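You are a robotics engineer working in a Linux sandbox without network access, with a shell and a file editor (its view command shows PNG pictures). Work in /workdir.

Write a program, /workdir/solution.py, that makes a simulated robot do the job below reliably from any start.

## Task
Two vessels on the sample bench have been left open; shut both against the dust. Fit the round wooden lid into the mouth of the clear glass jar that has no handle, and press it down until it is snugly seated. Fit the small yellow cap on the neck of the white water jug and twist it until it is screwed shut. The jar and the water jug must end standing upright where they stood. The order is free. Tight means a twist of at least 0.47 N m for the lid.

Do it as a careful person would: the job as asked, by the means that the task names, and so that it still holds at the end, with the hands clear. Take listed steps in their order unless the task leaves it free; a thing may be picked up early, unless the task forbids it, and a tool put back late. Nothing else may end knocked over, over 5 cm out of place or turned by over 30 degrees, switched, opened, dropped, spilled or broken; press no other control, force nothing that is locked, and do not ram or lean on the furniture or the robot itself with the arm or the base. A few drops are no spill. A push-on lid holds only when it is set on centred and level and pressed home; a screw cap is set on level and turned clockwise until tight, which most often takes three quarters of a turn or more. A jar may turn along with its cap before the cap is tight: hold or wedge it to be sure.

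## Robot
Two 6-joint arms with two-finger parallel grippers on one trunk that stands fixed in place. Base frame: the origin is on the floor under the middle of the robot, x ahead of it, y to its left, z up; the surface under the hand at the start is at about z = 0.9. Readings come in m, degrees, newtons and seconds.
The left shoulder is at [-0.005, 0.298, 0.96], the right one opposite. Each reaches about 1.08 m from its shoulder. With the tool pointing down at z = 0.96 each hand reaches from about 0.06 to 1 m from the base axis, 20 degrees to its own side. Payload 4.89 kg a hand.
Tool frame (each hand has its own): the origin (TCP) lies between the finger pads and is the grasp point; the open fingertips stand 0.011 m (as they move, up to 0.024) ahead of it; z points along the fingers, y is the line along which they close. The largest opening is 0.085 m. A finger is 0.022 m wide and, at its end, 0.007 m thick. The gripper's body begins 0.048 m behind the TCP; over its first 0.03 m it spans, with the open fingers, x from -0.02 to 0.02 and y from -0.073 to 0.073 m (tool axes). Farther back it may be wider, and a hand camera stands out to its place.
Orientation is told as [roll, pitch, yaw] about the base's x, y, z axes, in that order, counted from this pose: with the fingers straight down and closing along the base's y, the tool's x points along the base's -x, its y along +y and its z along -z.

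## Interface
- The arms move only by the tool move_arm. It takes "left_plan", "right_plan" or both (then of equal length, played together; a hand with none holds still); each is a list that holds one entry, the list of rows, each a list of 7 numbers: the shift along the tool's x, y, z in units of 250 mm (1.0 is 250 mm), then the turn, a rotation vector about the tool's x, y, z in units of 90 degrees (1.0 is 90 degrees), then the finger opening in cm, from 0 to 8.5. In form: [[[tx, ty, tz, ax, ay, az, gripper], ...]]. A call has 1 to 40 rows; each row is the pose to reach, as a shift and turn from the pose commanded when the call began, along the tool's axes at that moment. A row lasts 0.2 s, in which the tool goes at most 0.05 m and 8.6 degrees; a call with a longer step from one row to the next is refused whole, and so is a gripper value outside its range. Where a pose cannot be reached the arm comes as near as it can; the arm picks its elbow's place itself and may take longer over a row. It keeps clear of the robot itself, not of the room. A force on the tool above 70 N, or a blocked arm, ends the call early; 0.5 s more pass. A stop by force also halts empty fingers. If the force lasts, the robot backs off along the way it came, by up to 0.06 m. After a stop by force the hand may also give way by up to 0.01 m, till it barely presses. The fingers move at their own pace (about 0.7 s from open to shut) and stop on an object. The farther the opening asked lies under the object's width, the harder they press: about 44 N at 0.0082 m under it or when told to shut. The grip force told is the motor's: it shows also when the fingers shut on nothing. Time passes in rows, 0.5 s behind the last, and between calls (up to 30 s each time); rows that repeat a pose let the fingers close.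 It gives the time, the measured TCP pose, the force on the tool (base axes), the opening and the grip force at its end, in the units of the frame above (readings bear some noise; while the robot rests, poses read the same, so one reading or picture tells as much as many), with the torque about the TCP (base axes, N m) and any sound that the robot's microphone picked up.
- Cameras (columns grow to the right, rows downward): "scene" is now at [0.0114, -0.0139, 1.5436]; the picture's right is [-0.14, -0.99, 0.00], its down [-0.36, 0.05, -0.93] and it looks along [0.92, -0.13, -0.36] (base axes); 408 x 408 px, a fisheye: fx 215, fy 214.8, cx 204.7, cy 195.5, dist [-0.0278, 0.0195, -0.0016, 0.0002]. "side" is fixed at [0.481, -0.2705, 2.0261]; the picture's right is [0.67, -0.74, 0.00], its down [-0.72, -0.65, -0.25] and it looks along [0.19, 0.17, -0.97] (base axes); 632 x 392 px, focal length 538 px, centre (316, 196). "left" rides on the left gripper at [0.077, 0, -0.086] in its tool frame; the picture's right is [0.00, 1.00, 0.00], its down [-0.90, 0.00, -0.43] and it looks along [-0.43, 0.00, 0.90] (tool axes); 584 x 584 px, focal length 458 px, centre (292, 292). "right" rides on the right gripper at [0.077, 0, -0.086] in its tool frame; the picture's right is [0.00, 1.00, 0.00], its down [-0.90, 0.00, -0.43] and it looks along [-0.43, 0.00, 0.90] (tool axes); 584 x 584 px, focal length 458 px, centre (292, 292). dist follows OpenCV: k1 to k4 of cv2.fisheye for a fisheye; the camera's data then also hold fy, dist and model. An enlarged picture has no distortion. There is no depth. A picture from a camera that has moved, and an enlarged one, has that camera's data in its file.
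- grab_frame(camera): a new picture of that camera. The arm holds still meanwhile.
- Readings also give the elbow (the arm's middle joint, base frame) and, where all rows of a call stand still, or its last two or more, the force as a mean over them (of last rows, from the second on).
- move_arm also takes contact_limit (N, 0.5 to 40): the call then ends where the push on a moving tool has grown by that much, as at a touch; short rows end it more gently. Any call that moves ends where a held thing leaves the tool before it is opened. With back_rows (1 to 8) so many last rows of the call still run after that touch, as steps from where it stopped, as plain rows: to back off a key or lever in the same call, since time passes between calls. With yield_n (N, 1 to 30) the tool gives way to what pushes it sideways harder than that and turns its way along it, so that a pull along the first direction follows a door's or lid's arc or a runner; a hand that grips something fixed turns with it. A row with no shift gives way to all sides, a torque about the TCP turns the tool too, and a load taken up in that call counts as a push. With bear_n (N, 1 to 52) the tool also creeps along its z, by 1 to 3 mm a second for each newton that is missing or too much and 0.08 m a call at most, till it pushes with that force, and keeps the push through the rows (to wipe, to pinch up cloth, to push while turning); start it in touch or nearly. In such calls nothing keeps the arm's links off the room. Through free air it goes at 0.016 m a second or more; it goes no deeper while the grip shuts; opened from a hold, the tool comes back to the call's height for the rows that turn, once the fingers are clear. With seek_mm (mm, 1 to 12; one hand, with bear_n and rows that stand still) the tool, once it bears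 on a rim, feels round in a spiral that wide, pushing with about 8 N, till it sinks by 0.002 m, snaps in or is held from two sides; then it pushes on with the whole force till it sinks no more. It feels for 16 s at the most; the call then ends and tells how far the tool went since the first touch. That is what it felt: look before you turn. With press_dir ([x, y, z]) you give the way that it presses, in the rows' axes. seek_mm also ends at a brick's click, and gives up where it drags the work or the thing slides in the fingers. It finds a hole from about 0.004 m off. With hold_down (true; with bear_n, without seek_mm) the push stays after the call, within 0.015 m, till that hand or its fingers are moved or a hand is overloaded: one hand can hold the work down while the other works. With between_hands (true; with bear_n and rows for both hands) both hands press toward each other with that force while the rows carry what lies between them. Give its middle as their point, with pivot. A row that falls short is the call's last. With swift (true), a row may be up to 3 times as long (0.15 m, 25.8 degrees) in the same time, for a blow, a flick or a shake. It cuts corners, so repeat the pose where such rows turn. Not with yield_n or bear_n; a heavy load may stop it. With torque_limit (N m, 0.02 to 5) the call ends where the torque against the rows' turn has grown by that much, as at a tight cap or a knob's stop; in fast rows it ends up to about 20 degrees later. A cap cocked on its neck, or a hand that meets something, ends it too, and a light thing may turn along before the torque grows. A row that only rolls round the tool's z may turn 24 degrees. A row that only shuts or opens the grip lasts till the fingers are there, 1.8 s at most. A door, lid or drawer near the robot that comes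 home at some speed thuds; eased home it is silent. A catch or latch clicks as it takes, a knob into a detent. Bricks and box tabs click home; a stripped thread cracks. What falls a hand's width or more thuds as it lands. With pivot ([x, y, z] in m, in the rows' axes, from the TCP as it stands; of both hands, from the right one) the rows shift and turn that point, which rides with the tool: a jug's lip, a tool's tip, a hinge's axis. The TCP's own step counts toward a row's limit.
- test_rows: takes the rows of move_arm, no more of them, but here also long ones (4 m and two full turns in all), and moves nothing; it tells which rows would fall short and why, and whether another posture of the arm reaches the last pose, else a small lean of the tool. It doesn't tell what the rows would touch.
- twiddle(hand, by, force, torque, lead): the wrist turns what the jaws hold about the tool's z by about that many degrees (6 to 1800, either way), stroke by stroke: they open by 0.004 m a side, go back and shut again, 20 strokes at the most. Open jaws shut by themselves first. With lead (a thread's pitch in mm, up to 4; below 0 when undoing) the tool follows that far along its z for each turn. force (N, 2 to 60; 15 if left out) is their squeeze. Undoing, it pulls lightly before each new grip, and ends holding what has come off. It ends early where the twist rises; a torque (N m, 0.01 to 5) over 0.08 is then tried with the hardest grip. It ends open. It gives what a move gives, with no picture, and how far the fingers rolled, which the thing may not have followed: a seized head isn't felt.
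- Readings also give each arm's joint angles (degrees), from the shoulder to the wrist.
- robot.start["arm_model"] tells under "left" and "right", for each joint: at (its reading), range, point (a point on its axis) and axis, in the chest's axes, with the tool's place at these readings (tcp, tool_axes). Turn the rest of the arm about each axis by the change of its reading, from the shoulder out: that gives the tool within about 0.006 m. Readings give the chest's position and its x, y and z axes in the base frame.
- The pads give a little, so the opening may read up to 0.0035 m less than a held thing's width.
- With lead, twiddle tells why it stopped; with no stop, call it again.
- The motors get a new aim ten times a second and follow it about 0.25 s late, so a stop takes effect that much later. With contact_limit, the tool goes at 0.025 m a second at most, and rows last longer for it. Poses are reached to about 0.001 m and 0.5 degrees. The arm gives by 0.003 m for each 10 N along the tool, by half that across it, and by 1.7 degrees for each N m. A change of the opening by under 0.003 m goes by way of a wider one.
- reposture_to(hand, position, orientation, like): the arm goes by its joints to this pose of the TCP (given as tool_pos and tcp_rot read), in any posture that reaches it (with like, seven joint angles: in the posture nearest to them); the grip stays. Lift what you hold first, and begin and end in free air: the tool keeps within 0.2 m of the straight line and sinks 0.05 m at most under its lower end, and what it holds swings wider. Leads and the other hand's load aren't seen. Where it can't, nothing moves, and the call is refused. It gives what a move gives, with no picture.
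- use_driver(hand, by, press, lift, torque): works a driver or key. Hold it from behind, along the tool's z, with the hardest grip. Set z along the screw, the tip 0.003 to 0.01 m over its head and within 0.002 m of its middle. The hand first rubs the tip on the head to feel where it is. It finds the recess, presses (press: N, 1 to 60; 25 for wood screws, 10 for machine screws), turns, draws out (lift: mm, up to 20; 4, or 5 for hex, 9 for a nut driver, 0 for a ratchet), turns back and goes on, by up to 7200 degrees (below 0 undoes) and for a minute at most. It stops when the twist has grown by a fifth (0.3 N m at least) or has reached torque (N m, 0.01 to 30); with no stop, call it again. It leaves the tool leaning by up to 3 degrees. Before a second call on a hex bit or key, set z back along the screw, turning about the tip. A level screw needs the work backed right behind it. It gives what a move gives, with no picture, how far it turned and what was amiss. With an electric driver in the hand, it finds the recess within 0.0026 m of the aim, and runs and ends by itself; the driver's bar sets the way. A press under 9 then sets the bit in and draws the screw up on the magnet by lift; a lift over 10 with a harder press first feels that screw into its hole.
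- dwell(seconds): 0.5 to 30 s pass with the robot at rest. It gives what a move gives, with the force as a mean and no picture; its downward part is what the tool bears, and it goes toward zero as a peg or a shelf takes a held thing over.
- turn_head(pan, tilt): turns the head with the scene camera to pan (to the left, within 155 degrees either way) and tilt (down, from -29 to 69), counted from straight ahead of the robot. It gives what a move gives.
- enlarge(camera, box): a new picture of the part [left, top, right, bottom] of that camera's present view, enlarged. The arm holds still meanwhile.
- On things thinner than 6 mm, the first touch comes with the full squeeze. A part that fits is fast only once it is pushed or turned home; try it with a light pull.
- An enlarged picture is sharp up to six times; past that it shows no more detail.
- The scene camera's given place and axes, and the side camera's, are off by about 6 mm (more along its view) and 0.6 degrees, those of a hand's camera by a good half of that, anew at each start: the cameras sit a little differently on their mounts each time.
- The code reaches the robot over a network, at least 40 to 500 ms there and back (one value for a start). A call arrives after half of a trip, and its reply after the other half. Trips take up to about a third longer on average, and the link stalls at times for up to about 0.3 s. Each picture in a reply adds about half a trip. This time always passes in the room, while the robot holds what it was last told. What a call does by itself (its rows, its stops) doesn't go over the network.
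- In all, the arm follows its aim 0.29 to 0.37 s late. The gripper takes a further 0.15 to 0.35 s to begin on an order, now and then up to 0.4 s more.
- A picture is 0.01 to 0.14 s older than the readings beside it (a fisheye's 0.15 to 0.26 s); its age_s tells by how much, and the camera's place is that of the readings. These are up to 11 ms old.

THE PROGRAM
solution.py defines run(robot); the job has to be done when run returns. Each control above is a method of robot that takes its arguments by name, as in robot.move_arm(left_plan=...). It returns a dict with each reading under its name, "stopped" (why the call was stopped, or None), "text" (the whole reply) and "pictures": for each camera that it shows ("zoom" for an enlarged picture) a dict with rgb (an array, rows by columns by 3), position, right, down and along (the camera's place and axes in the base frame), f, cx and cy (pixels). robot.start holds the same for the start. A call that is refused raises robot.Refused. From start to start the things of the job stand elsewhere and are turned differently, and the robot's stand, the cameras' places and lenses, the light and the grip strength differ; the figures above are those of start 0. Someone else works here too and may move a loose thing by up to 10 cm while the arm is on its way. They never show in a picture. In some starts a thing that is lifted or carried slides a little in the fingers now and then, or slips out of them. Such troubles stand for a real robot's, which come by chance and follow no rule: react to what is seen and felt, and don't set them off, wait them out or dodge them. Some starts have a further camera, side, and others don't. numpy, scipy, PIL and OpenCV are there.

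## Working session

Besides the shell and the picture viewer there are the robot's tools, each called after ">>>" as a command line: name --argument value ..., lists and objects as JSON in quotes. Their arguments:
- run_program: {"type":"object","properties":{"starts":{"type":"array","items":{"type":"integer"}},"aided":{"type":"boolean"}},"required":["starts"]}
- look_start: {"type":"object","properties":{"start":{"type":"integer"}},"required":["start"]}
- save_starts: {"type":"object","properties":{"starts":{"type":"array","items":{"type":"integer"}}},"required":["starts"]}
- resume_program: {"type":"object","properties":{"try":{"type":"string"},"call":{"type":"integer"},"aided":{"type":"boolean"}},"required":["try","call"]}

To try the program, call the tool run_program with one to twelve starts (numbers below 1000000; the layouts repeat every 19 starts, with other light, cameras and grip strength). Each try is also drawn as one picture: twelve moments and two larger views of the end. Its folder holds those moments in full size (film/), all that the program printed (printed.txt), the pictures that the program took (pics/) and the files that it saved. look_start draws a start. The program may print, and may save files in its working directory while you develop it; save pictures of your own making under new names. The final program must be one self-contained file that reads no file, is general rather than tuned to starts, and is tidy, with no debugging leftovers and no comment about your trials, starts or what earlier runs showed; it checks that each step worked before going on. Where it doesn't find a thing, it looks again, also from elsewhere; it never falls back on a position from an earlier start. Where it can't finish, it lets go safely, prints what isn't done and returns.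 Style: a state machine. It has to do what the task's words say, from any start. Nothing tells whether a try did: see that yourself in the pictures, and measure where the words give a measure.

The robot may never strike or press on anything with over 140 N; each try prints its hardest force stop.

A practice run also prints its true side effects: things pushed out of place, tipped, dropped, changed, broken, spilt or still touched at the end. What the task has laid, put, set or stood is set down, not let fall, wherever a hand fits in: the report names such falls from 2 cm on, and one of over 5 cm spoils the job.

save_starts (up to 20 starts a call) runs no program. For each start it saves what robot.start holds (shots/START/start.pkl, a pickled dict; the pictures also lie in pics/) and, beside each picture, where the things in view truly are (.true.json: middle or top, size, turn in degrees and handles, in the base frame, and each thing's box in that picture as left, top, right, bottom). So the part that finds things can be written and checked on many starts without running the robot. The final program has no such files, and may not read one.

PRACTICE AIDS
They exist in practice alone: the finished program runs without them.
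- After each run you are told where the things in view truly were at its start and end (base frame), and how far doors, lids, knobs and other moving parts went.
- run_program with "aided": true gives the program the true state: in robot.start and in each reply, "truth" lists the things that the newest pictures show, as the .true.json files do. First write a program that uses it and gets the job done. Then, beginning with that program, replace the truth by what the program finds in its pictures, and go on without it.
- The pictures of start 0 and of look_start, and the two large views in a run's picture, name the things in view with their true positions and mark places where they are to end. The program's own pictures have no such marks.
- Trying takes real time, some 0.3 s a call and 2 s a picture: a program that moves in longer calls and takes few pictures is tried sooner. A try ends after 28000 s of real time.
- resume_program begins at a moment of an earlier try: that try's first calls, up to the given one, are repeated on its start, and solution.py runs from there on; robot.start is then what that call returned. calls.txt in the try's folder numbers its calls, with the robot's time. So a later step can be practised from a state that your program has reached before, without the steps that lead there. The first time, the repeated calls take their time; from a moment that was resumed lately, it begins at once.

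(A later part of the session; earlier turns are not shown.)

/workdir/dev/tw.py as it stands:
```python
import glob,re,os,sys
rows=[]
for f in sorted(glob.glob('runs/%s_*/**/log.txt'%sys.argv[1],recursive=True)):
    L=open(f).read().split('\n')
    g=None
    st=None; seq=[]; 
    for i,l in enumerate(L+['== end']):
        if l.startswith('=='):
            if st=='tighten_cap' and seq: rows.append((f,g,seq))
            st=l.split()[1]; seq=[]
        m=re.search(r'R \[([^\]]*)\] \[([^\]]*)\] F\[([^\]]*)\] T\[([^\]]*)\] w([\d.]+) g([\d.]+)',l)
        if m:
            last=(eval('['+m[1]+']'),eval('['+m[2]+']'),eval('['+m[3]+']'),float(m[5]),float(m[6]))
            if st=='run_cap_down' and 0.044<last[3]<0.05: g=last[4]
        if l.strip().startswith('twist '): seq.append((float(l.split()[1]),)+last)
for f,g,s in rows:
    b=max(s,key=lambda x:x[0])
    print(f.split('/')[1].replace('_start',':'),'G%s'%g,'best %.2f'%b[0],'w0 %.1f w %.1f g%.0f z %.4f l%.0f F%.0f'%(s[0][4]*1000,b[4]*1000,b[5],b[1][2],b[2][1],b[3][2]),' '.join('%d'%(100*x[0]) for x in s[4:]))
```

>>> run_program --starts '[2005,2017,2002,2020,2021,2023,2024,2025]'

```text
start 2005: the program ran to its end; ended at 360 s after 145 calls; force stops 0; side effects: none; picture: runs/068_start2005/film.png
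truly, at the start (base frame, m): sample jar middle [0.434, 0.115, 0.982], turned -148.0 degrees; deionised water jug middle [0.704, -0.157, 0.999], turned -40.0 degrees; measuring jug middle [0.53, -0.29, 0.972], turned -70.0 degrees; lid middle [0.53, 0.26, 0.913], turned 90.0 degrees; lid middle [0.49, -0.1, 0.911], turned 90.0 degrees
truly, at the end (base frame, m): sample jar middle [0.434, 0.115, 0.982], turned -148.0 degrees; deionised water jug middle [0.7, -0.156, 0.999], turned -41.0 degrees; lid middle [0.434, 0.115, 1.068], turned 93.0 degrees; measuring jug middle [0.53, -0.29, 0.972], turned -70.0 degrees; sponge middle [0.49, 0.4, 0.916]; lid middle [0.7, -0.156, 1.091], turned -133.0 degrees
truly, parts that move: sample scale tare button slides from 0 (shut) to 2 (open) mm: -0 at the start, -0 to -0 on the way, -0 at the end; analyser hood turns from 0 (shut) to 95 (open) degrees: -0 at the start, -0 to -0 on the way, -0 at the end; left sample bench drawer slides from 0 (shut) to 415 (open) mm: 0 at the start, 0 to 0 on the way, 0 at the end; right sample bench drawer slides from 0 (shut) to 415 (open) mm: 0 at the start, 0 to 0 on the way, 0 at the end
survey#0 grasp_lid#18 seat_lid#34 <#45 snap> (top -0.4) grasp_cap#61 set_cap#72 (seek) run_cap_down#76 tighten_cap#114 (top -2.0) 
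AGAIN its twist came to only 0.34 N m tighten_cap#130 (top -1.9) The jar is shut.
The jug is shut.
twists [-0.02, 0.56, 0.4] cpu 20

start 2017: the program ran to its end; ended at 387 s after 192 calls; force stops 0; side effects: none; picture: runs/068_start2017/film.png
truly, at the start (base frame, m): sample jar middle [0.51, 0.047, 0.982], turned 90.0 degrees; deionised water jug middle [0.521, -0.095, 0.999], turned -17.0 degrees; measuring jug middle [0.53, -0.343, 0.972], turned -70.0 degrees; lid middle [0.49, -0.2, 0.911], turned 90.0 degrees; lid middle [0.53, 0.16, 0.913], turned 90.0 degrees; sponge middle [0.49, 0.3, 0.916]
truly, at the end (base frame, m): sample jar middle [0.51, 0.047, 0.982], turned 90.0 degrees; deionised water jug middle [0.52, -0.095, 0.999], turned -21.0 degrees; measuring jug middle [0.53, -0.343, 0.972], turned -70.0 degrees; lid middle [0.52, -0.095, 1.091], turned -147.0 degrees; sponge middle [0.49, 0.3, 0.916]; lid middle [0.51, 0.047, 1.068], turned 88.0 degrees; sample scale tare button middle [0.666, 0.31, 0.964], slid to -0.0 (shut 0.0, open 0.002)
truly, parts that move: sample scale tare button slides from 0 (shut) to 2 (open) mm: -0 at the start, -0 to -0 on the way, -0 at the end; left sample bench drawer slides from 0 (shut) to 415 (open) mm: 0 at the start, 0 to 0 on the way, 0 at the end; right sample bench drawer slides from 0 (shut) to 415 (open) mm: 0 at the start, 0 to 0 on the way, 0 at the end
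survey#0 grasp_lid#22 seat_lid#38 <#49 snap> (top -0.5) grasp_cap#65 set_cap#76 run_cap_down#79 tighten_cap#117 (top -1.9) 
AGAIN its twist came to only 0.49 N m tighten_cap#132 (top -2.0) 
AGAIN its twist came to only 0.49 N m tighten_cap#146 (top -2.0) 
AGAIN its twist came to only 0.49 N m tighten_cap#168 (top -2.1) 
AGAIN its twist came to only 0.49 N m tighten_cap#178 (top -2.2) The jar is shut.
The jug is shut.
twists [-0.07, 0.57, 0.49] cpu 23

start 2002: the program ran to its end; ended at 301 s after 143 calls; force stops 0; side effects: none; picture: runs/068_start2002/film.png
truly, at the start (base frame, m): sample jar middle [0.447, -0.01, 0.982], turned 78.0 degrees; deionised water jug middle [0.588, -0.229, 0.999], turned 81.0 degrees; measuring jug middle [0.579, -0.42, 0.972], turned -70.0 degrees; lid middle [0.48, 0.16, 0.913], turned 90.0 degrees; lid middle [0.44, -0.2, 0.911], turned 90.0 degrees; sponge middle [0.44, 0.3, 0.916]; sample scale tare button middle [0.616, 0.31, 0.964], slid to -0.0 (shut 0.0, open 0.002)
truly, at the end (base frame, m): sample jar middle [0.447, -0.01, 0.982], turned 78.0 degrees; deionised water jug middle [0.584, -0.222, 0.999], turned 77.0 degrees; lid middle [0.584, -0.222, 1.091], turned -163.0 degrees; sponge middle [0.44, 0.3, 0.916]; measuring jug middle [0.579, -0.42, 0.972], turned -70.0 degrees; sample scale tare button middle [0.616, 0.31, 0.964], slid to -0.0 (shut 0.0, open 0.002); lid middle [0.447, -0.01, 1.068], turned 91.0 degrees
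truly, parts that move: sample scale tare button slides from 0 (shut) to 2 (open) mm: -0 at the start, -0 to -0 on the way, -0 at the end; left sample bench drawer slides from 0 (shut) to 415 (open) mm: 0 at the start, 0 to 0 on the way, 0 at the end; right sample bench drawer slides from 0 (shut) to 415 (open) mm: 0 at the start, 0 to 0 on the way, 0 at the end
survey#0 grasp_lid#17 seat_lid#33 <#44 snap> (top -0.4) grasp_cap#61 set_cap#72 (seek) run_cap_down#76 tighten_cap#114 (top -1.9) 
AGAIN its twist came to only 0.00 N m tighten_cap#127 (top -1.8) The jar is shut.
The jug is shut.
twists [-0.07, 0.42, 0.62] cpu 20

start 2020: the program ran to its end; ended at 260 s after 131 calls; force stops 0; side effects: none; picture: runs/068_start2020/film.png
truly, at the start (base frame, m): sample jar middle [0.508, 0.065, 0.982], turned -54.0 degrees; deionised water jug middle [0.762, -0.231, 0.999], turned -95.0 degrees; lid middle [0.53, 0.21, 0.913], turned 90.0 degrees; lid middle [0.49, -0.15, 0.911], turned 90.0 degrees; sponge middle [0.49, 0.35, 0.916]
truly, at the end (base frame, m): sample jar middle [0.508, 0.065, 0.982], turned -54.0 degrees; deionised water jug middle [0.762, -0.23, 0.999], turned -99.0 degrees; measuring jug middle [0.53, -0.454, 0.972], turned -70.0 degrees; sponge middle [0.49, 0.35, 0.916]; lid middle [0.508, 0.065, 1.067], turned 91.0 degrees; sample scale tare button middle [0.666, 0.36, 0.964], slid to -0.0 (shut 0.0, open 0.002); lid middle [0.762, -0.23, 1.091], turned -172.0 degrees
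truly, parts that move: sample scale tare button slides from 0 (shut) to 2 (open) mm: -0 at the start, -0 to -0 on the way, -0 at the end; left sample bench drawer slides from 0 (shut) to 415 (open) mm: 0 at the start, 0 to 0 on the way, 0 at the end; right sample bench drawer slides from 0 (shut) to 415 (open) mm: 0 at the start, 0 to 0 on the way, 0 at the end; spray bottle trigger turns from 0 (shut) to 20 (open) degrees: -0 at the start, -0 to -0 on the way, -0 at the end
survey#0 grasp_lid#18 seat_lid#35 (top -0.7) <#53 snap> grasp_cap#61 set_cap#72 (seek) run_cap_down#76 tighten_cap#115 (top -2.1) The jar is shut.
The jug is shut.
twists [0.02, 0.51, 0.66] cpu 20

start 2021: the program ran to its end; ended at 266 s after 130 calls; force stops 0; side effects: none; picture: runs/068_start2021/film.png
truly, at the start (base frame, m): sample jar middle [0.447, -0.01, 0.982], turned 78.0 degrees; deionised water jug middle [0.588, -0.229, 0.999], turned 81.0 degrees; lid middle [0.44, -0.2, 0.911], turned 90.0 degrees; measuring jug middle [0.579, -0.42, 0.972], turned -70.0 degrees; lid middle [0.48, 0.16, 0.913], turned 90.0 degrees; sponge middle [0.44, 0.3, 0.916]
truly, at the end (base frame, m): sample jar middle [0.447, -0.01, 0.982], turned 78.0 degrees; deionised water jug middle [0.587, -0.228, 0.999], turned 81.0 degrees; lid middle [0.587, -0.228, 1.091], turned -169.0 degrees; sponge middle [0.44, 0.3, 0.916]; measuring jug middle [0.579, -0.42, 0.972], turned -70.0 degrees; sample scale tare button middle [0.616, 0.31, 0.964], slid to -0.0 (shut 0.0, open 0.002); lid middle [0.447, -0.01, 1.068], turned 91.0 degrees
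truly, parts that move: sample scale tare button slides from 0 (shut) to 2 (open) mm: -0 at the start, -0 to -0 on the way, -0 at the end; left sample bench drawer slides from 0 (shut) to 415 (open) mm: 0 at the start, 0 to 0 on the way, 0 at the end; right sample bench drawer slides from 0 (shut) to 415 (open) mm: 0 at the start, 0 to 0 on the way, 0 at the end
survey#0 grasp_lid#17 seat_lid#33 <#44 snap> (top -0.3) grasp_cap#61 set_cap#72 run_cap_down#75 tighten_cap#113 (top -2.0) The jar is shut.
The jug is shut.
twists [0.37, 0.48, 0.63] cpu 20

start 2023: the program ran to its end; ended at 387 s after 174 calls; force stops 0; side effects: none; picture: runs/068_start2023/film.png
truly, at the start (base frame, m): sample jar middle [0.426, 0.002, 0.982], turned -163.0 degrees; deionised water jug middle [0.655, -0.2, 0.999], turned 67.0 degrees; measuring jug middle [0.53, -0.416, 0.972], turned -70.0 degrees; lid middle [0.49, -0.15, 0.911], turned 90.0 degrees; lid middle [0.53, 0.21, 0.913], turned 90.0 degrees
truly, at the end (base frame, m): sample jar middle [0.426, 0.002, 0.982], turned -163.0 degrees; deionised water jug middle [0.654, -0.193, 0.999], turned 66.0 degrees; measuring jug middle [0.53, -0.416, 0.972], turned -70.0 degrees; sponge middle [0.49, 0.35, 0.916]; lid middle [0.654, -0.193, 1.091], turned -161.0 degrees; lid middle [0.426, 0.001, 1.068], turned 87.0 degrees; sample scale tare button middle [0.666, 0.36, 0.964], slid to -0.0 (shut 0.0, open 0.002)
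truly, parts that move: sample scale tare button slides from 0 (shut) to 2 (open) mm: -0 at the start, -0 to -0 on the way, -0 at the end; left sample bench drawer slides from 0 (shut) to 415 (open) mm: 0 at the start, 0 to 0 on the way, 0 at the end; right sample bench drawer slides from 0 (shut) to 415 (open) mm: 0 at the start, 0 to 0 on the way, 0 at the end
survey#0 grasp_lid#18 seat_lid#34 <#43 snap> (top -0.3) grasp_cap#59 set_cap#70 (seek) run_cap_down#74 tighten_cap#112 (top -2.0) 
AGAIN its twist came to only 0.24 N m tighten_cap#129 (top -2.1) 
AGAIN its twist came to only 0.47 N m tighten_cap#143 (top -1.9) 
AGAIN its twist came to only 0.50 N m tighten_cap#158 (top -2.3) The jar is shut.
The jug is shut.
twists [-0.19, 0.56, 0.56] cpu 21

start 2024: the program ran to its end; ended at 394 s after 172 calls; force stops 0; side effects: none; picture: runs/068_start2024/film.png
truly, at the start (base frame, m): sample jar middle [0.434, 0.115, 0.982], turned -148.0 degrees; deionised water jug middle [0.704, -0.157, 0.999], turned -40.0 degrees; lid middle [0.53, 0.26, 0.913], turned 90.0 degrees; measuring jug middle [0.53, -0.29, 0.972], turned -70.0 degrees; lid middle [0.49, -0.1, 0.911], turned 90.0 degrees; sponge middle [0.49, 0.4, 0.916]; sample scale tare button middle [0.666, 0.41, 0.964], slid to -0.0 (shut 0.0, open 0.002)
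truly, at the end (base frame, m): sample jar middle [0.434, 0.115, 0.982], turned -148.0 degrees; deionised water jug middle [0.704, -0.157, 0.999], turned -46.0 degrees; lid middle [0.434, 0.115, 1.068], turned 97.0 degrees; measuring jug middle [0.53, -0.29, 0.972], turned -70.0 degrees; sponge middle [0.49, 0.4, 0.916]; sample scale tare button middle [0.666, 0.41, 0.964], slid to -0.0 (shut 0.0, open 0.002); lid middle [0.704, -0.157, 1.091], turned -96.0 degrees
truly, parts that move: sample scale tare button slides from 0 (shut) to 2 (open) mm: -0 at the start, -0 to -0 on the way, -0 at the end; analyser hood turns from 0 (shut) to 95 (open) degrees: -0 at the start, -0 to -0 on the way, -0 at the end; left sample bench drawer slides from 0 (shut) to 415 (open) mm: 0 at the start, 0 to 0 on the way, 0 at the end; right sample bench drawer slides from 0 (shut) to 415 (open) mm: 0 at the start, 0 to 0 on the way, 0 at the end
survey#0 grasp_lid#18 seat_lid#35 <#45 snap> (top -0.5) grasp_cap#61 <#71 thud> 
TROUBLE a hand was stopped on its way survey#71 grasp_cap#88 set_cap#99 run_cap_down#102 tighten_cap#140 (top -1.9) 
AGAIN its twist came to only 0.54 N m tighten_cap#156 (top -1.9) The jar is shut.
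The jug is shut.
twists [-0.25, 0.48, 0.44] cpu 31

start 2025: the program ran to its end; ended at 314 s after 136 calls; force stops 0; side effects: none; picture: runs/068_start2025/film.png
truly, at the start (base frame, m): sample jar middle [0.481, 0.103, 0.982], turned 56.0 degrees; deionised water jug middle [0.859, -0.244, 0.999], turned 159.0 degrees; lid middle [0.53, 0.26, 0.913], turned 90.0 degrees; sponge middle [0.49, 0.4, 0.916]; lid middle [0.49, -0.1, 0.911], turned 90.0 degrees; sample scale tare button middle [0.666, 0.41, 0.964], slid to -0.0 (shut 0.0, open 0.002)
truly, at the end (base frame, m): sample jar middle [0.547, 0.039, 0.982], turned 54.0 degrees; deionised water jug middle [0.859, -0.245, 0.999], turned 153.0 degrees; sponge middle [0.49, 0.4, 0.916]; measuring jug middle [0.65, -0.32, 0.972], turned -70.0 degrees; lid middle [0.546, 0.039, 1.068], turned 91.0 degrees; sample scale tare button middle [0.666, 0.41, 0.964], slid to -0.0 (shut 0.0, open 0.002)
truly, parts that move: sample scale tare button slides from 0 (shut) to 2 (open) mm: -0 at the start, -0 to -0 on the way, -0 at the end; spray bottle trigger turns from 0 (shut) to 20 (open) degrees: -0 at the start, -0 to -0 on the way, -0 at the end; analyser hood turns from 0 (shut) to 95 (open) degrees: -0 at the start, -0 to -0 on the way, -0 at the end; bottom left reference sample cabinet drawer slides from 0 (shut) to 125 (open) mm: 0 at the start, 0 to 0 on the way, 0 at the end; left sample bench drawer slides from 0 (shut) to 415 (open) mm: 0 at the start, 0 to 0 on the way, 0 at the end; right sample bench drawer slides from 0 (shut) to 415 (open) mm: 0 at the start, 0 to 0 on the way, 0 at the end
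survey#0 grasp_lid#18 
AGAIN the jar kept moving seat_lid#38 <#49 snap> (top -0.4) grasp_cap#65 set_cap#76 run_cap_down#79 tighten_cap#118 (top -2.0) The jar is shut.
The jug is shut.
twists [-0.1, 0.51, 0.69] cpu 21
```

```bash
cd /workdir && python3 dev/tw.py 068; for r in 2002 2023; do sed -n '/== tighten_cap/,/AGAIN/p' runs/068_start$r/log.txt | grep -v -e search -e '  twist' | cut -c1-125 | sed 's/  #//' | sed -n '6,19p'; echo; done
```

```text
068:2002 G22.8 best 0.02 w0 30.0 w 30.0 g3 z 1.1265 l-20 F23 
068:2002 G22.8 best 0.62 w0 30.3 w 35.3 g14 z 1.1256 l-22 F62 42 62
068:2005 G27.3 best 0.34 w0 30.1 w 38.6 g20 z 1.1240 l-22 F60 30 34
068:2005 G27.3 best 0.56 w0 31.2 w 33.5 g13 z 1.1259 l-22 F62 56 40
068:2017 G27.4 best 0.49 w0 32.6 w 34.9 g16 z 1.1251 l-21 F62 49 41
068:2017 G27.4 best 0.01 w0 31.3 w 83.9 g7 z 1.1018 l-20 F12 
068:2017 G27.4 best 0.39 w0 32.7 w 35.5 g14 z 1.1247 l-35 F61 36 39 39 19 35 28 13
068:2017 G27.4 best 0.02 w0 31.4 w 31.4 g3 z 1.1265 l-20 F22 
068:2017 G27.4 best 0.57 w0 31.3 w 33.6 g12 z 1.1258 l-21 F60 56 49
068:2020 G29.5 best 0.66 w0 31.0 w 34.5 g14 z 1.1257 l-22 F63 51 66
068:2021 G31.3 best 0.63 w0 32.2 w 34.8 g13 z 1.1258 l-22 F61 37 48 63
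068:2023 G31.5 best 0.24 w0 34.5 w 36.8 g20 z 1.1241 l-22 F61 14 24 22
068:2023 G31.5 best 0.47 w0 31.6 w 35.9 g13 z 1.1255 l-21 F60 47 43
068:2023 G31.5 best 0.50 w0 32.3 w 36.0 g12 z 1.1253 l-35 F60 46 50 43
068:2023 G31.5 best 0.56 w0 31.5 w 36.1 g14 z 1.1256 l-21 F61 56 56
068:2024 G28.4 best 0.54 w0 31.1 w 35.6 g14 z 1.1256 l-21 F61 54 51
068:2024 G28.4 best 0.48 w0 31.2 w 36.0 g14 z 1.1254 l-22 F62 48 44
068:2025 G40.6 best 0.69 w0 32.5 w 34.6 g12 z 1.1259 l-22 F61 51 69
119 t257 R [0.5865, -0.2209, 1.1276] [-0.1, -20.2, 45.8] F[0.4, 1.4, 1.2] T[0.0, 0.02, 0.0] w0.03 g0.1 ['stopped in row 15
(top -1.9)
120 t260 R [0.5867, -0.2203, 1.1265] [0.1, -20.2, 45.5] F[-3.9, -0.7, 22.9] T[0.01, 0.2, 0.02] w0.03 g3.2 
121 t262 R [0.5862, -0.2202, 1.1258] [-0.3, -21.0, 45.7] F[0.5, 3.8, 43.4] T[0.08, 0.09, -0.07] w0.0337 g9.8 
122 t264 R [0.5864, -0.2197, 1.1243] [-0.5, -21.2, 45.7] F[-1.9, 4.4, 60.9] T[0.04, 0.24, -0.13] w0.038 g18.1 
123 t265 R [0.5858, -0.2197, 1.1254] [-0.6, -20.7, 45.7] F[-1.2, 0.2, 42.4] T[-0.1, 0.1, -0.09] w0.0341 g9.8 
124 t267 R [0.5864, -0.2199, 1.1262] [-0.3, -20.2, 45.6] F[-2.5, -2.0, 27.9] T[-0.12, 0.12, 0.0] w0.0306 g4.5 
125 t270 R [0.5848, -0.2195, 1.1271] [0.2, -20.1, 45.4] F[-0.4, -0.1, 5.4] T[0.0, 0.01, 0.02] w0.0299 g0.1 
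126 t271 R [0.5846, -0.2194, 1.1276] [0.4, -19.9, 45.3] F[-0.1, 0.3, 0.5] T[0.0, 0.01, -0.02] w0.0299 g0.0 ['stopped in ro
127 t272 R [0.585, -0.2186, 1.1702] [0.3, -19.9, 45.3] F[-0.7, -0.5, -0.1] T[-0.01, 0.0, -0.04] w0.0299 g0.2 

AGAIN its twist came to only 0.00 N m
== tighten_cap #127
128 t274 R [0.5861, -0.2204, 1.1698] [-0.1, -20.2, 46.0] F[0.1, -0.4, -0.1] T[0.0, 0.01, 0.01] w0.0626 g0.2 

117 t278 R [0.6554, -0.1915, 1.1274] [-0.1, -19.9, 45.7] F[0.2, 0.1, 1.4] T[0.0, 0.01, 0.0] w0.0317 g0.1 ['stopped in row 
(top -2.0)
118 t281 R [0.6551, -0.1911, 1.1256] [0.2, -20.3, 45.9] F[0.8, 1.1, 19.9] T[0.07, 0.11, -0.02] w0.0345 g3.3 
119 t283 R [0.6549, -0.1911, 1.1252] [0.0, -20.8, 45.9] F[-4.1, 3.1, 41.9] T[0.16, 0.31, -0.06] w0.0349 g9.9 
120 t286 R [0.6539, -0.1906, 1.1252] [-0.9, -21.4, 46.0] F[-0.8, 4.0, 60.1] T[0.04, 0.14, -0.02] w0.0357 g11.9 
121 t288 R [0.6546, -0.1908, 1.1245] [-0.2, -21.3, 46.1] F[-2.6, 1.0, 61.7] T[-0.01, 0.24, 0.0] w0.0378 g17.7 
122 t290 R [0.6554, -0.191, 1.1246] [-0.4, -21.6, 41.8] F[1.9, 3.6, 61.2] T[-0.06, 0.05, 0.14] w0.0363 g13.9 
123 t292 R [0.6571, -0.1916, 1.1241] [-0.2, -21.6, 36.9] F[2.9, 1.9, 61.3] T[-0.1, 0.0, 0.24] w0.0368 g19.5 
124 t294 R [0.6586, -0.1921, 1.1229] [-0.1, -21.6, 31.9] F[7.1, -2.2, 58.1] T[-0.3, -0.11, 0.23] w0.0393 g21.3 
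125 t296 R [0.6593, -0.1926, 1.1231] [0.4, -21.0, 31.2] F[2.5, -1.4, 41.4] T[-0.12, 0.03, 0.13] w0.0382 g14.2 
126 t299 R [0.6593, -0.1929, 1.1245] [0.8, -20.6, 31.0] F[1.1, -2.1, 25.2] T[-0.1, 0.03, 0.03] w0.0344 g6.7 
127 t301 R [0.6597, -0.1934, 1.1251] [1.3, -20.0, 30.8] F[-1.6, 0.5, 7.9] T[0.01, 0.16, -0.03] w0.0325 g0.6 
128 t303 R [0.6593, -0.1927, 1.1275] [1.2, -20.1, 30.7] F[-1.0, 1.0, 0.9] T[-0.02, -0.02, 0.03] w0.0311 g0.0 ['stopped in 
129 t304 R [0.6593, -0.1929, 1.1692] [1.2, -20.0, 30.7] F[0.1, -1.0, 0.0] T[-0.01, 0.01, -0.02] w0.0311 g0.0 
```

```bash
cd /workdir && cat build.sh && ./build.sh final && wc solution.py && awk 'length>125{print FILENAME": "FNR": "length}' solution.py; python3 -m pyflakes solution.py; sed -n 1,330p solution.py
```

```text
#!/bin/bash
cd /workdir; cat src/p[0-9].py > solution.py; [ "$1" = final ] || cat dev/hook.py >> solution.py; python3 -m py_compile solution.py
 1650  9340 84079 solution.py
solution.py: 1317: 126
"""Shuts the glass jar with its wooden lid, and the water jug with its screw cap.

The lid is wider than a gripper opens, so both hands carry it between their fingertips. The cap is run down in
the right hand's grip and then tightened with the fingertips pressed on its top, which also pins the jug.
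Lengths are in metres, angles in degrees and forces in newtons, in the base frame unless said otherwise.
"""
import itertools

import cv2
import numpy as np
from scipy import ndimage
from scipy.optimize import least_squares
from scipy.spatial.transform import Rotation

HANDS = ("left", "right")
SIDE = {"left": 1, "right": -1}
UP = np.array([0.0, 0.0, 1.0])
OPEN, SHUT = 0.085, 0.0
FINGER_HALF_WIDTH = 0.011

BENCH = 0.9
TRAVEL_HEIGHT, CARRY_HEIGHT = BENCH + 0.27, BENCH + 0.222
JAR_RADIUS, JAR_TOP = 0.05, BENCH + 0.164
LID_RADIUS, LID_HEIGHT, PLUG_HEIGHT = 0.05, 0.025, 0.0085
MOUTH_RADIUS, MOUTH_TOP, NECK_TOP = 0.021, BENCH + 0.186, BENCH + 0.198
CAP_RADIUS, CAP_HEIGHT = 0.024, 0.022
LID_SEAT = JAR_TOP - PLUG_HEIGHT
CAP_SEAT = BENCH + 0.181


class Trouble(Exception):
    """A step did not work out."""


# ---------------------------------------------------------------- geometry

def heading(angle):
    return np.array([np.cos(np.radians(angle)), np.sin(np.radians(angle)), 0.0])


def at(place, z):
    return np.array([place[0], place[1], z])


def apart(a, b):
    """The level distance between two places."""
    return np.hypot(a[0] - b[0], a[1] - b[1])


def box(xs, ys, zs):
    return np.array(list(itertools.product(xs, ys, zs)), float)


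def circle(count):
    """Level directions, evenly spread."""
    return np.array([heading(angle) for angle in np.linspace(0, 360, count, endpoint=False)])


def drum(place, radius, foot, top):
    """Points round the foot and the top of an upright cylinder."""
    return np.vstack([at(place, z) + radius * circle(60) for z in (foot, top)])


def fingertip(opening):
    """How far the fingertips stand ahead of the TCP."""
    return np.sqrt(0.05715**2 - (opening / 2 - 0.005) ** 2) - 0.0321


class Pose:
    """A hand's place, its roll, pitch and yaw, and its opening."""

    def __init__(self, place, angles, opening):
        self.place, self.angles, self.opening = np.array(place, float), np.array(angles, float), opening
        self.axes = Rotation.from_euler("xyz", self.angles, degrees=True).as_matrix() * [-1, 1, -1]

    @staticmethod
    def putting(local, point, yaw, lean, opening):
        """The pose that puts a point of the tool on a point of the room; the fingers lean towards the yaw."""
        turned = Pose(point, (0, -lean, yaw), opening)
        return turned.shifted(-turned.axes @ local)

    def point(self, local):
        return self.place + np.asarray(local) @ self.axes.T

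    def local(self, point):
        return (point - self.place) @ self.axes

    def shifted(self, shift):
        return Pose(self.place + shift, self.angles, self.opening)

    def raised(self, z):
        return self.shifted(max(z - self.place[2], 0) * UP)

    def opened(self, opening):
        return Pose(self.place, self.angles, opening)

    def turned(self, pivot, turn):
        """Turned by roll, pitch and yaw about a point of the tool."""
        turned = Pose(self.place, self.angles + turn, self.opening)
        return turned.shifted(self.point(pivot) - turned.point(pivot))

    def towards(self, other, share):
        return Pose(self.place + share * (other.place - self.place),
                    self.angles + share * (other.angles - self.angles), other.opening)


class Arm:
    """An arm's joints for a pose of its hand: whether it reaches, and the room that it takes up."""

    UPPER, FORE, LONGEST = 0.425, 0.392, 0.808

    def __init__(self, hand, pose):
        self.pose = pose
        wrist = pose.point((0, 0, -0.242))
        offset = wrist - self.shoulder(hand)
        swing = self.bearing(hand, wrist) + SIDE[hand] * np.degrees(np.arcsin(min(0.134 / np.hypot(*offset[:2]), 1)))
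        ahead, across = heading(swing), heading(swing + 90)
        back = np.cross(across, pose.axes[:, 2])
        knuckle = wrist + 0.1 * back / np.linalg.norm(back)
        end = knuckle + SIDE[hand] * 0.127 * across
        out, up = (end - self.shoulder(hand)) @ ahead, end[2] - self.shoulder(hand)[2]
        length = np.hypot(out, up)
        bend = np.arccos(np.clip((self.UPPER**2 + length**2 - self.FORE**2) / (2 * self.UPPER * length), -1, 1))
        rise = np.arctan2(up, out) + bend
        elbow = self.shoulder(hand) + self.UPPER * (np.cos(rise) * ahead + np.sin(rise) * UP)
        self.links = (elbow, end, knuckle, wrist, pose.point((0, 0, -0.11)))
        self.reaches = length < self.LONGEST and out > 0.15 and abs(pose.angles[2] - swing) < 172.5

    @staticmethod
    def shoulder(hand):
        return np.array([0.06, 0.42 * SIDE[hand], 0.96])

    @staticmethod
    def bearing(hand, place):
        """The heading from the shoulder to a place."""
        offset = place[:2] - Arm.shoulder(hand)[:2]
        return np.degrees(np.arctan2(offset[1], offset[0]))

    def hand_points(self):
        """Points on the surface of the fingers, the gripper and its camera."""
        tip, half = fingertip(self.pose.opening), self.pose.opening / 2
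        levels = ((tip, 0.011, half + 0.008), (tip - 0.012, 0.011, half + 0.01), (tip - 0.025, 0.014, half + 0.018),
                  (tip - 0.04, 0.018, half + 0.03), (-0.048, 0.02, max(half + 0.031, 0.06)), (-0.075, 0.02, 0.068))
        points = [box((-x, x), np.linspace(-y, y, 7), (z,)) for z, x, y in levels]
        points.append(box((-0.055, -0.03, 0.03, 0.055, 0.075, 0.097), (-0.022, 0, 0.022), (-0.078, -0.112)))
        return self.pose.point(np.vstack(points))

    def spheres(self):
        """Centres and radii of spheres that stand for the hand and the forearm."""
        links = np.vstack([np.linspace(a, b, 6) for a, b in zip(self.links, self.links[1:])])
        points = self.hand_points()
        return np.vstack([points, links]), np.append(np.zeros(len(points)), np.full(len(links), 0.042))


def gap_between(poses):
    """The least distance between the two arms."""
    (a, a_radii), (b, b_radii) = (Arm(hand, poses[hand]).spheres() for hand in HANDS)
    return (np.linalg.norm(a[:, None] - b, axis=2) - a_radii[:, None] - b_radii).min()


def within_reach(poses):
    return all(Arm(hand, pose).reaches for hand, pose in poses.items())


# ---------------------------------------------------------------- pictures

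class Camera:
    """A hand's camera: its lens, and its place and axes in the tool's frame."""

    def __init__(self, picture, pose):
        self.place = (picture["position"] - pose.place) @ pose.axes
        self.axes = Rotation.from_matrix([picture[k] for k in ("right", "down", "along")]).as_matrix() @ pose.axes
        self.focal = picture["f"]
        self.middle = np.array([picture["cx"], picture["cy"]]) - 0.5
        self.error, self.gains = np.zeros(6), np.ones(3, np.float32)

    def mount(self):
        """Place and axes, put right by the mount's error (a shift and a turn in the camera's axes)."""
        return self.place + self.error[:3] @ self.axes, Rotation.from_rotvec(self.error[3:]).as_matrix() @ self.axes


class View:
    """A hand camera's picture, as colours relative to the bench's wood."""

    WOOD = np.array([190, 166, 129], np.float32)

    def __init__(self, camera, pose, rgb):
        self.camera, self.pose = camera, pose
        self.plain = cv2.GaussianBlur(self.restored(rgb), (0, 0), 0.8)
        log = np.log(self.plain + 6)
        self.light = log.mean(axis=2)
        self.warm = log[..., 0] - log[..., 2]
        self.red = log[..., 0] - log[..., 1]
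        self.open = np.ones(self.light.shape, np.float32)
        self.hide_fingers()
        woody = (self.warm > 0.18) & (self.warm < 0.62) & (self.light > 4.2) & (self.open > 0)
        for channel in (self.light, self.warm, self.red):
            channel -= np.median(channel[woody]) if woody.any() else 0.0

    def restored(self, rgb):
        """The picture without the camera's cast; where only its red is burnt out, the green and blue tell it."""
        red, green, blue = cv2.split(rgb * self.camera.gains)
        likely = 1.07 * green * np.minimum((green + 6) / (blue + 6), 1.6) ** 0.25
        burnt = (rgb[..., 0] > 250) & (rgb[..., 1] < 215)
        return cv2.merge([np.where(burnt, np.maximum(red, likely), red), green, blue])

    @property
    def place(self):
        return self.pose.point(self.camera.mount()[0])

    @property
    def axes(self):
        return self.camera.mount()[1] @ self.pose.axes.T

    def project(self, points):
        seen = (points - self.place) @ self.axes.T
        return seen[..., :2] / np.maximum(seen[..., 2:], 1e-3) * self.camera.focal + self.camera.middle

    def on_bench(self, pixels):
        """Where the pixels' rays meet the bench."""
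        rays = np.column_stack([(pixels - self.camera.middle) / self.camera.focal, np.ones(len(pixels))]) @ self.axes
        return self.place + rays * (BENCH - self.place[2]) / np.minimum(rays[:, 2:], -1e-3)

    def hide(self, points):
        """Leaves out the part of the picture that a body with these corners covers."""
        hull = cv2.convexHull(np.clip(self.project(points), -1e4, 1e4).astype(np.int32))
        cv2.fillConvexPoly(self.open, hull, 0)
        cv2.polylines(self.open, [hull], True, 0, 14)

    def hide_fingers(self):
        tip, half = fingertip(self.pose.opening), self.pose.opening / 2
        parts = [box((-0.02, 0.02), (-0.04, 0.04), (-0.06, -0.048))]
        for side in (-1, 1):
            parts.append(box((-0.011, 0.011), (side * half, side * (half + 0.008)), (tip - 0.04, tip)))
            parts.append(np.vstack([box((-0.015, 0.015), (side * half, side * (half + 0.012)), (tip - 0.025,)),
                                    box((-0.02, 0.02), (side * half, side * (half + 0.022)), (tip - 0.046,)),
                                    box((-0.02, 0.02), (side * 0.005, side * 0.07), (-0.07,))]))
        for corners in parts:
            self.hide(self.pose.point(corners))

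    def shade(self):
        """Rises where a thing's glass lies over the bench."""
        return -self.light

    def lid_colour(self):
        return np.clip(self.warm / 0.3, 0, 1) * (self.warm < 0.75) * (abs(self.red - 0.2 * self.warm) < 0.07)

    def yellow(self):
        beyond_wood = self.warm - self.red - np.minimum(2 * self.red, 0.28) - 0.11
        return np.clip(beyond_wood / 0.28, 0, 1) * (abs(self.red - 0.05) < 0.3) * (self.light > -2)

    def white(self):
        return np.clip(-self.warm / 0.2, 0, 1) * (self.warm > -0.55) * (self.red > -0.25) * (self.light > -1.3)

    def hollow(self):
        """Rises inside the jug's mouth, which is grey like its plastic, but darker."""
        return np.clip(-self.warm / 0.25, 0, 1) * (self.warm > -0.62) * (self.light > -1.6) * (0.6 - self.light)

    def wood(self):
        """1 where the bare bench shows, also through glass."""
        warm, red = (cv2.GaussianBlur(c, (0, 0), 1.5) for c in (self.warm, self.red))
        mask = (warm > -0.15) & (warm < 0.17) & (abs(red - 0.3 * warm) < 0.05) & (self.light > -1.1)
        mask = cv2.morphologyEx(mask.astype(np.uint8), cv2.MORPH_OPEN, np.ones((5, 5), np.uint8))
        return mask * self.open


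def balance(view, rgb):
    """Sets the gains of a view's camera, such that the bench in its picture has the colour of wood."""
    pixels = view.project(box(np.arange(0.42, 0.9, 0.005), np.arange(-0.4, 0.3, 0.005), (BENCH,)))
    colours = np.column_stack([sample(channel, pixels) for channel in cv2.split(cv2.blur(rgb + np.float32(1), (3, 3)))])
    colours = colours[sample(view.open, pixels) > 0.9]
    if len(colours) > 400:
        _, green, blue = np.median(colours[colours[:, 1] >= np.percentile(colours[:, 1], 40)], axis=0)
        wood = colours[(abs(np.log(colours[:, 2] / colours[:, 1] * green / blue)) < 0.08) & (colours[:, 1] > green / 2)]
        red = green * np.percentile(wood[:, 0] / wood[:, 1], 50 + 45 * (wood[:, 0] > 250).mean())
        view.camera.gains = View.WOOD / np.float32([red, green, blue])


def sample(image, pixels):
    """The image's values at the pixels, 0 outside of it."""
    flat = np.clip(pixels, -1e4, 1e4).astype(np.float32).reshape(-1, 2)
    rows = np.resize(flat, (len(flat) // 1024 + 1, 1024, 2))
    return cv2.remap(image, rows, None, cv2.INTER_LINEAR).ravel()[:len(flat)].reshape(pixels.shape[:-1])


def bench_grid(step):
    """Points on the bench within the arms' reach."""
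    xs, ys = np.meshgrid(np.arange(0.26, 1.06, step), np.arange(-0.66, 0.6, step), indexing="ij")
    return np.dstack([xs, ys, np.full(xs.shape, BENCH)])


def grain_matches(views):
    """Pixels of two views that show the same speck of the bench's grain."""
    step, half, slack = 0.001, 14, 14
    grid = bench_grid(step)
    maps = []
    for view in views:
        pixels = np.vstack([view.project(strip).astype(np.float32) for strip in np.array_split(grid, 10)])
        near = np.vstack([np.linalg.norm(strip - view.place, axis=2) < 0.68 for strip in np.array_split(grid, 10)])
        light = sample(view.light, pixels)
        usable = cv2.blur(np.float32(near & (sample(view.wood(), pixels) > 0.5)), (2 * half + 9,) * 2) > 0.97
        usable[:half + slack], usable[-half - slack:] = False, False
        usable[:, :half + slack], usable[:, -half - slack:] = False, False
        maps.append((cv2.GaussianBlur(light, (0, 0), 1.0) - cv2.GaussianBlur(light, (0, 0), 5.0), usable))
    matches = []
    for i, j in itertools.combinations(range(len(views)), 2):
        (first, usable_first), (second, usable_second) = maps[i], maps[j]
        specks = cv2.goodFeaturesToTrack(first, 70, 0.01, 18, mask=np.uint8(usable_first & usable_second), blockSize=9)
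        found = []
        for col, row in () if specks is None else specks[:, 0].astype(int):
            patch = first[row - half:row + half + 1, col - half:col + half + 1]
            wide = half + slack
            likeness = cv2.matchTemplate(second[row - wide:row + wide + 1, col - wide:col + wide + 1],
                                         patch, cv2.TM_CCOEFF_NORMED)
            r, c = np.unravel_index(likeness.argmax(), likeness.shape)
            if likeness[r, c] > 0.7 and 0 < min(r, c) and max(r, c) < 2 * slack:
                shift = [r + vertex(*likeness[r - 1:r + 2, c]) - slack, c + vertex(*likeness[r, c - 1:c + 2]) - slack, 0]
                found.append((grid[row, col], grid[row, col] + step * np.array(shift)))
        if found:
            found = np.array(found)
            matches.append((views[i], views[i].project(found[:, 0]), views[j], views[j].project(found[:, 1])))
    return matches


def vertex(before, peak, after):
    """The offset of a sampled peak from its middle sample."""
    return 0.5 * (before - after) / np.minimum(before - 2 * peak + after, -1e-9)
def calibrate(cameras, views):
python3.13: No module named pyflakes
```

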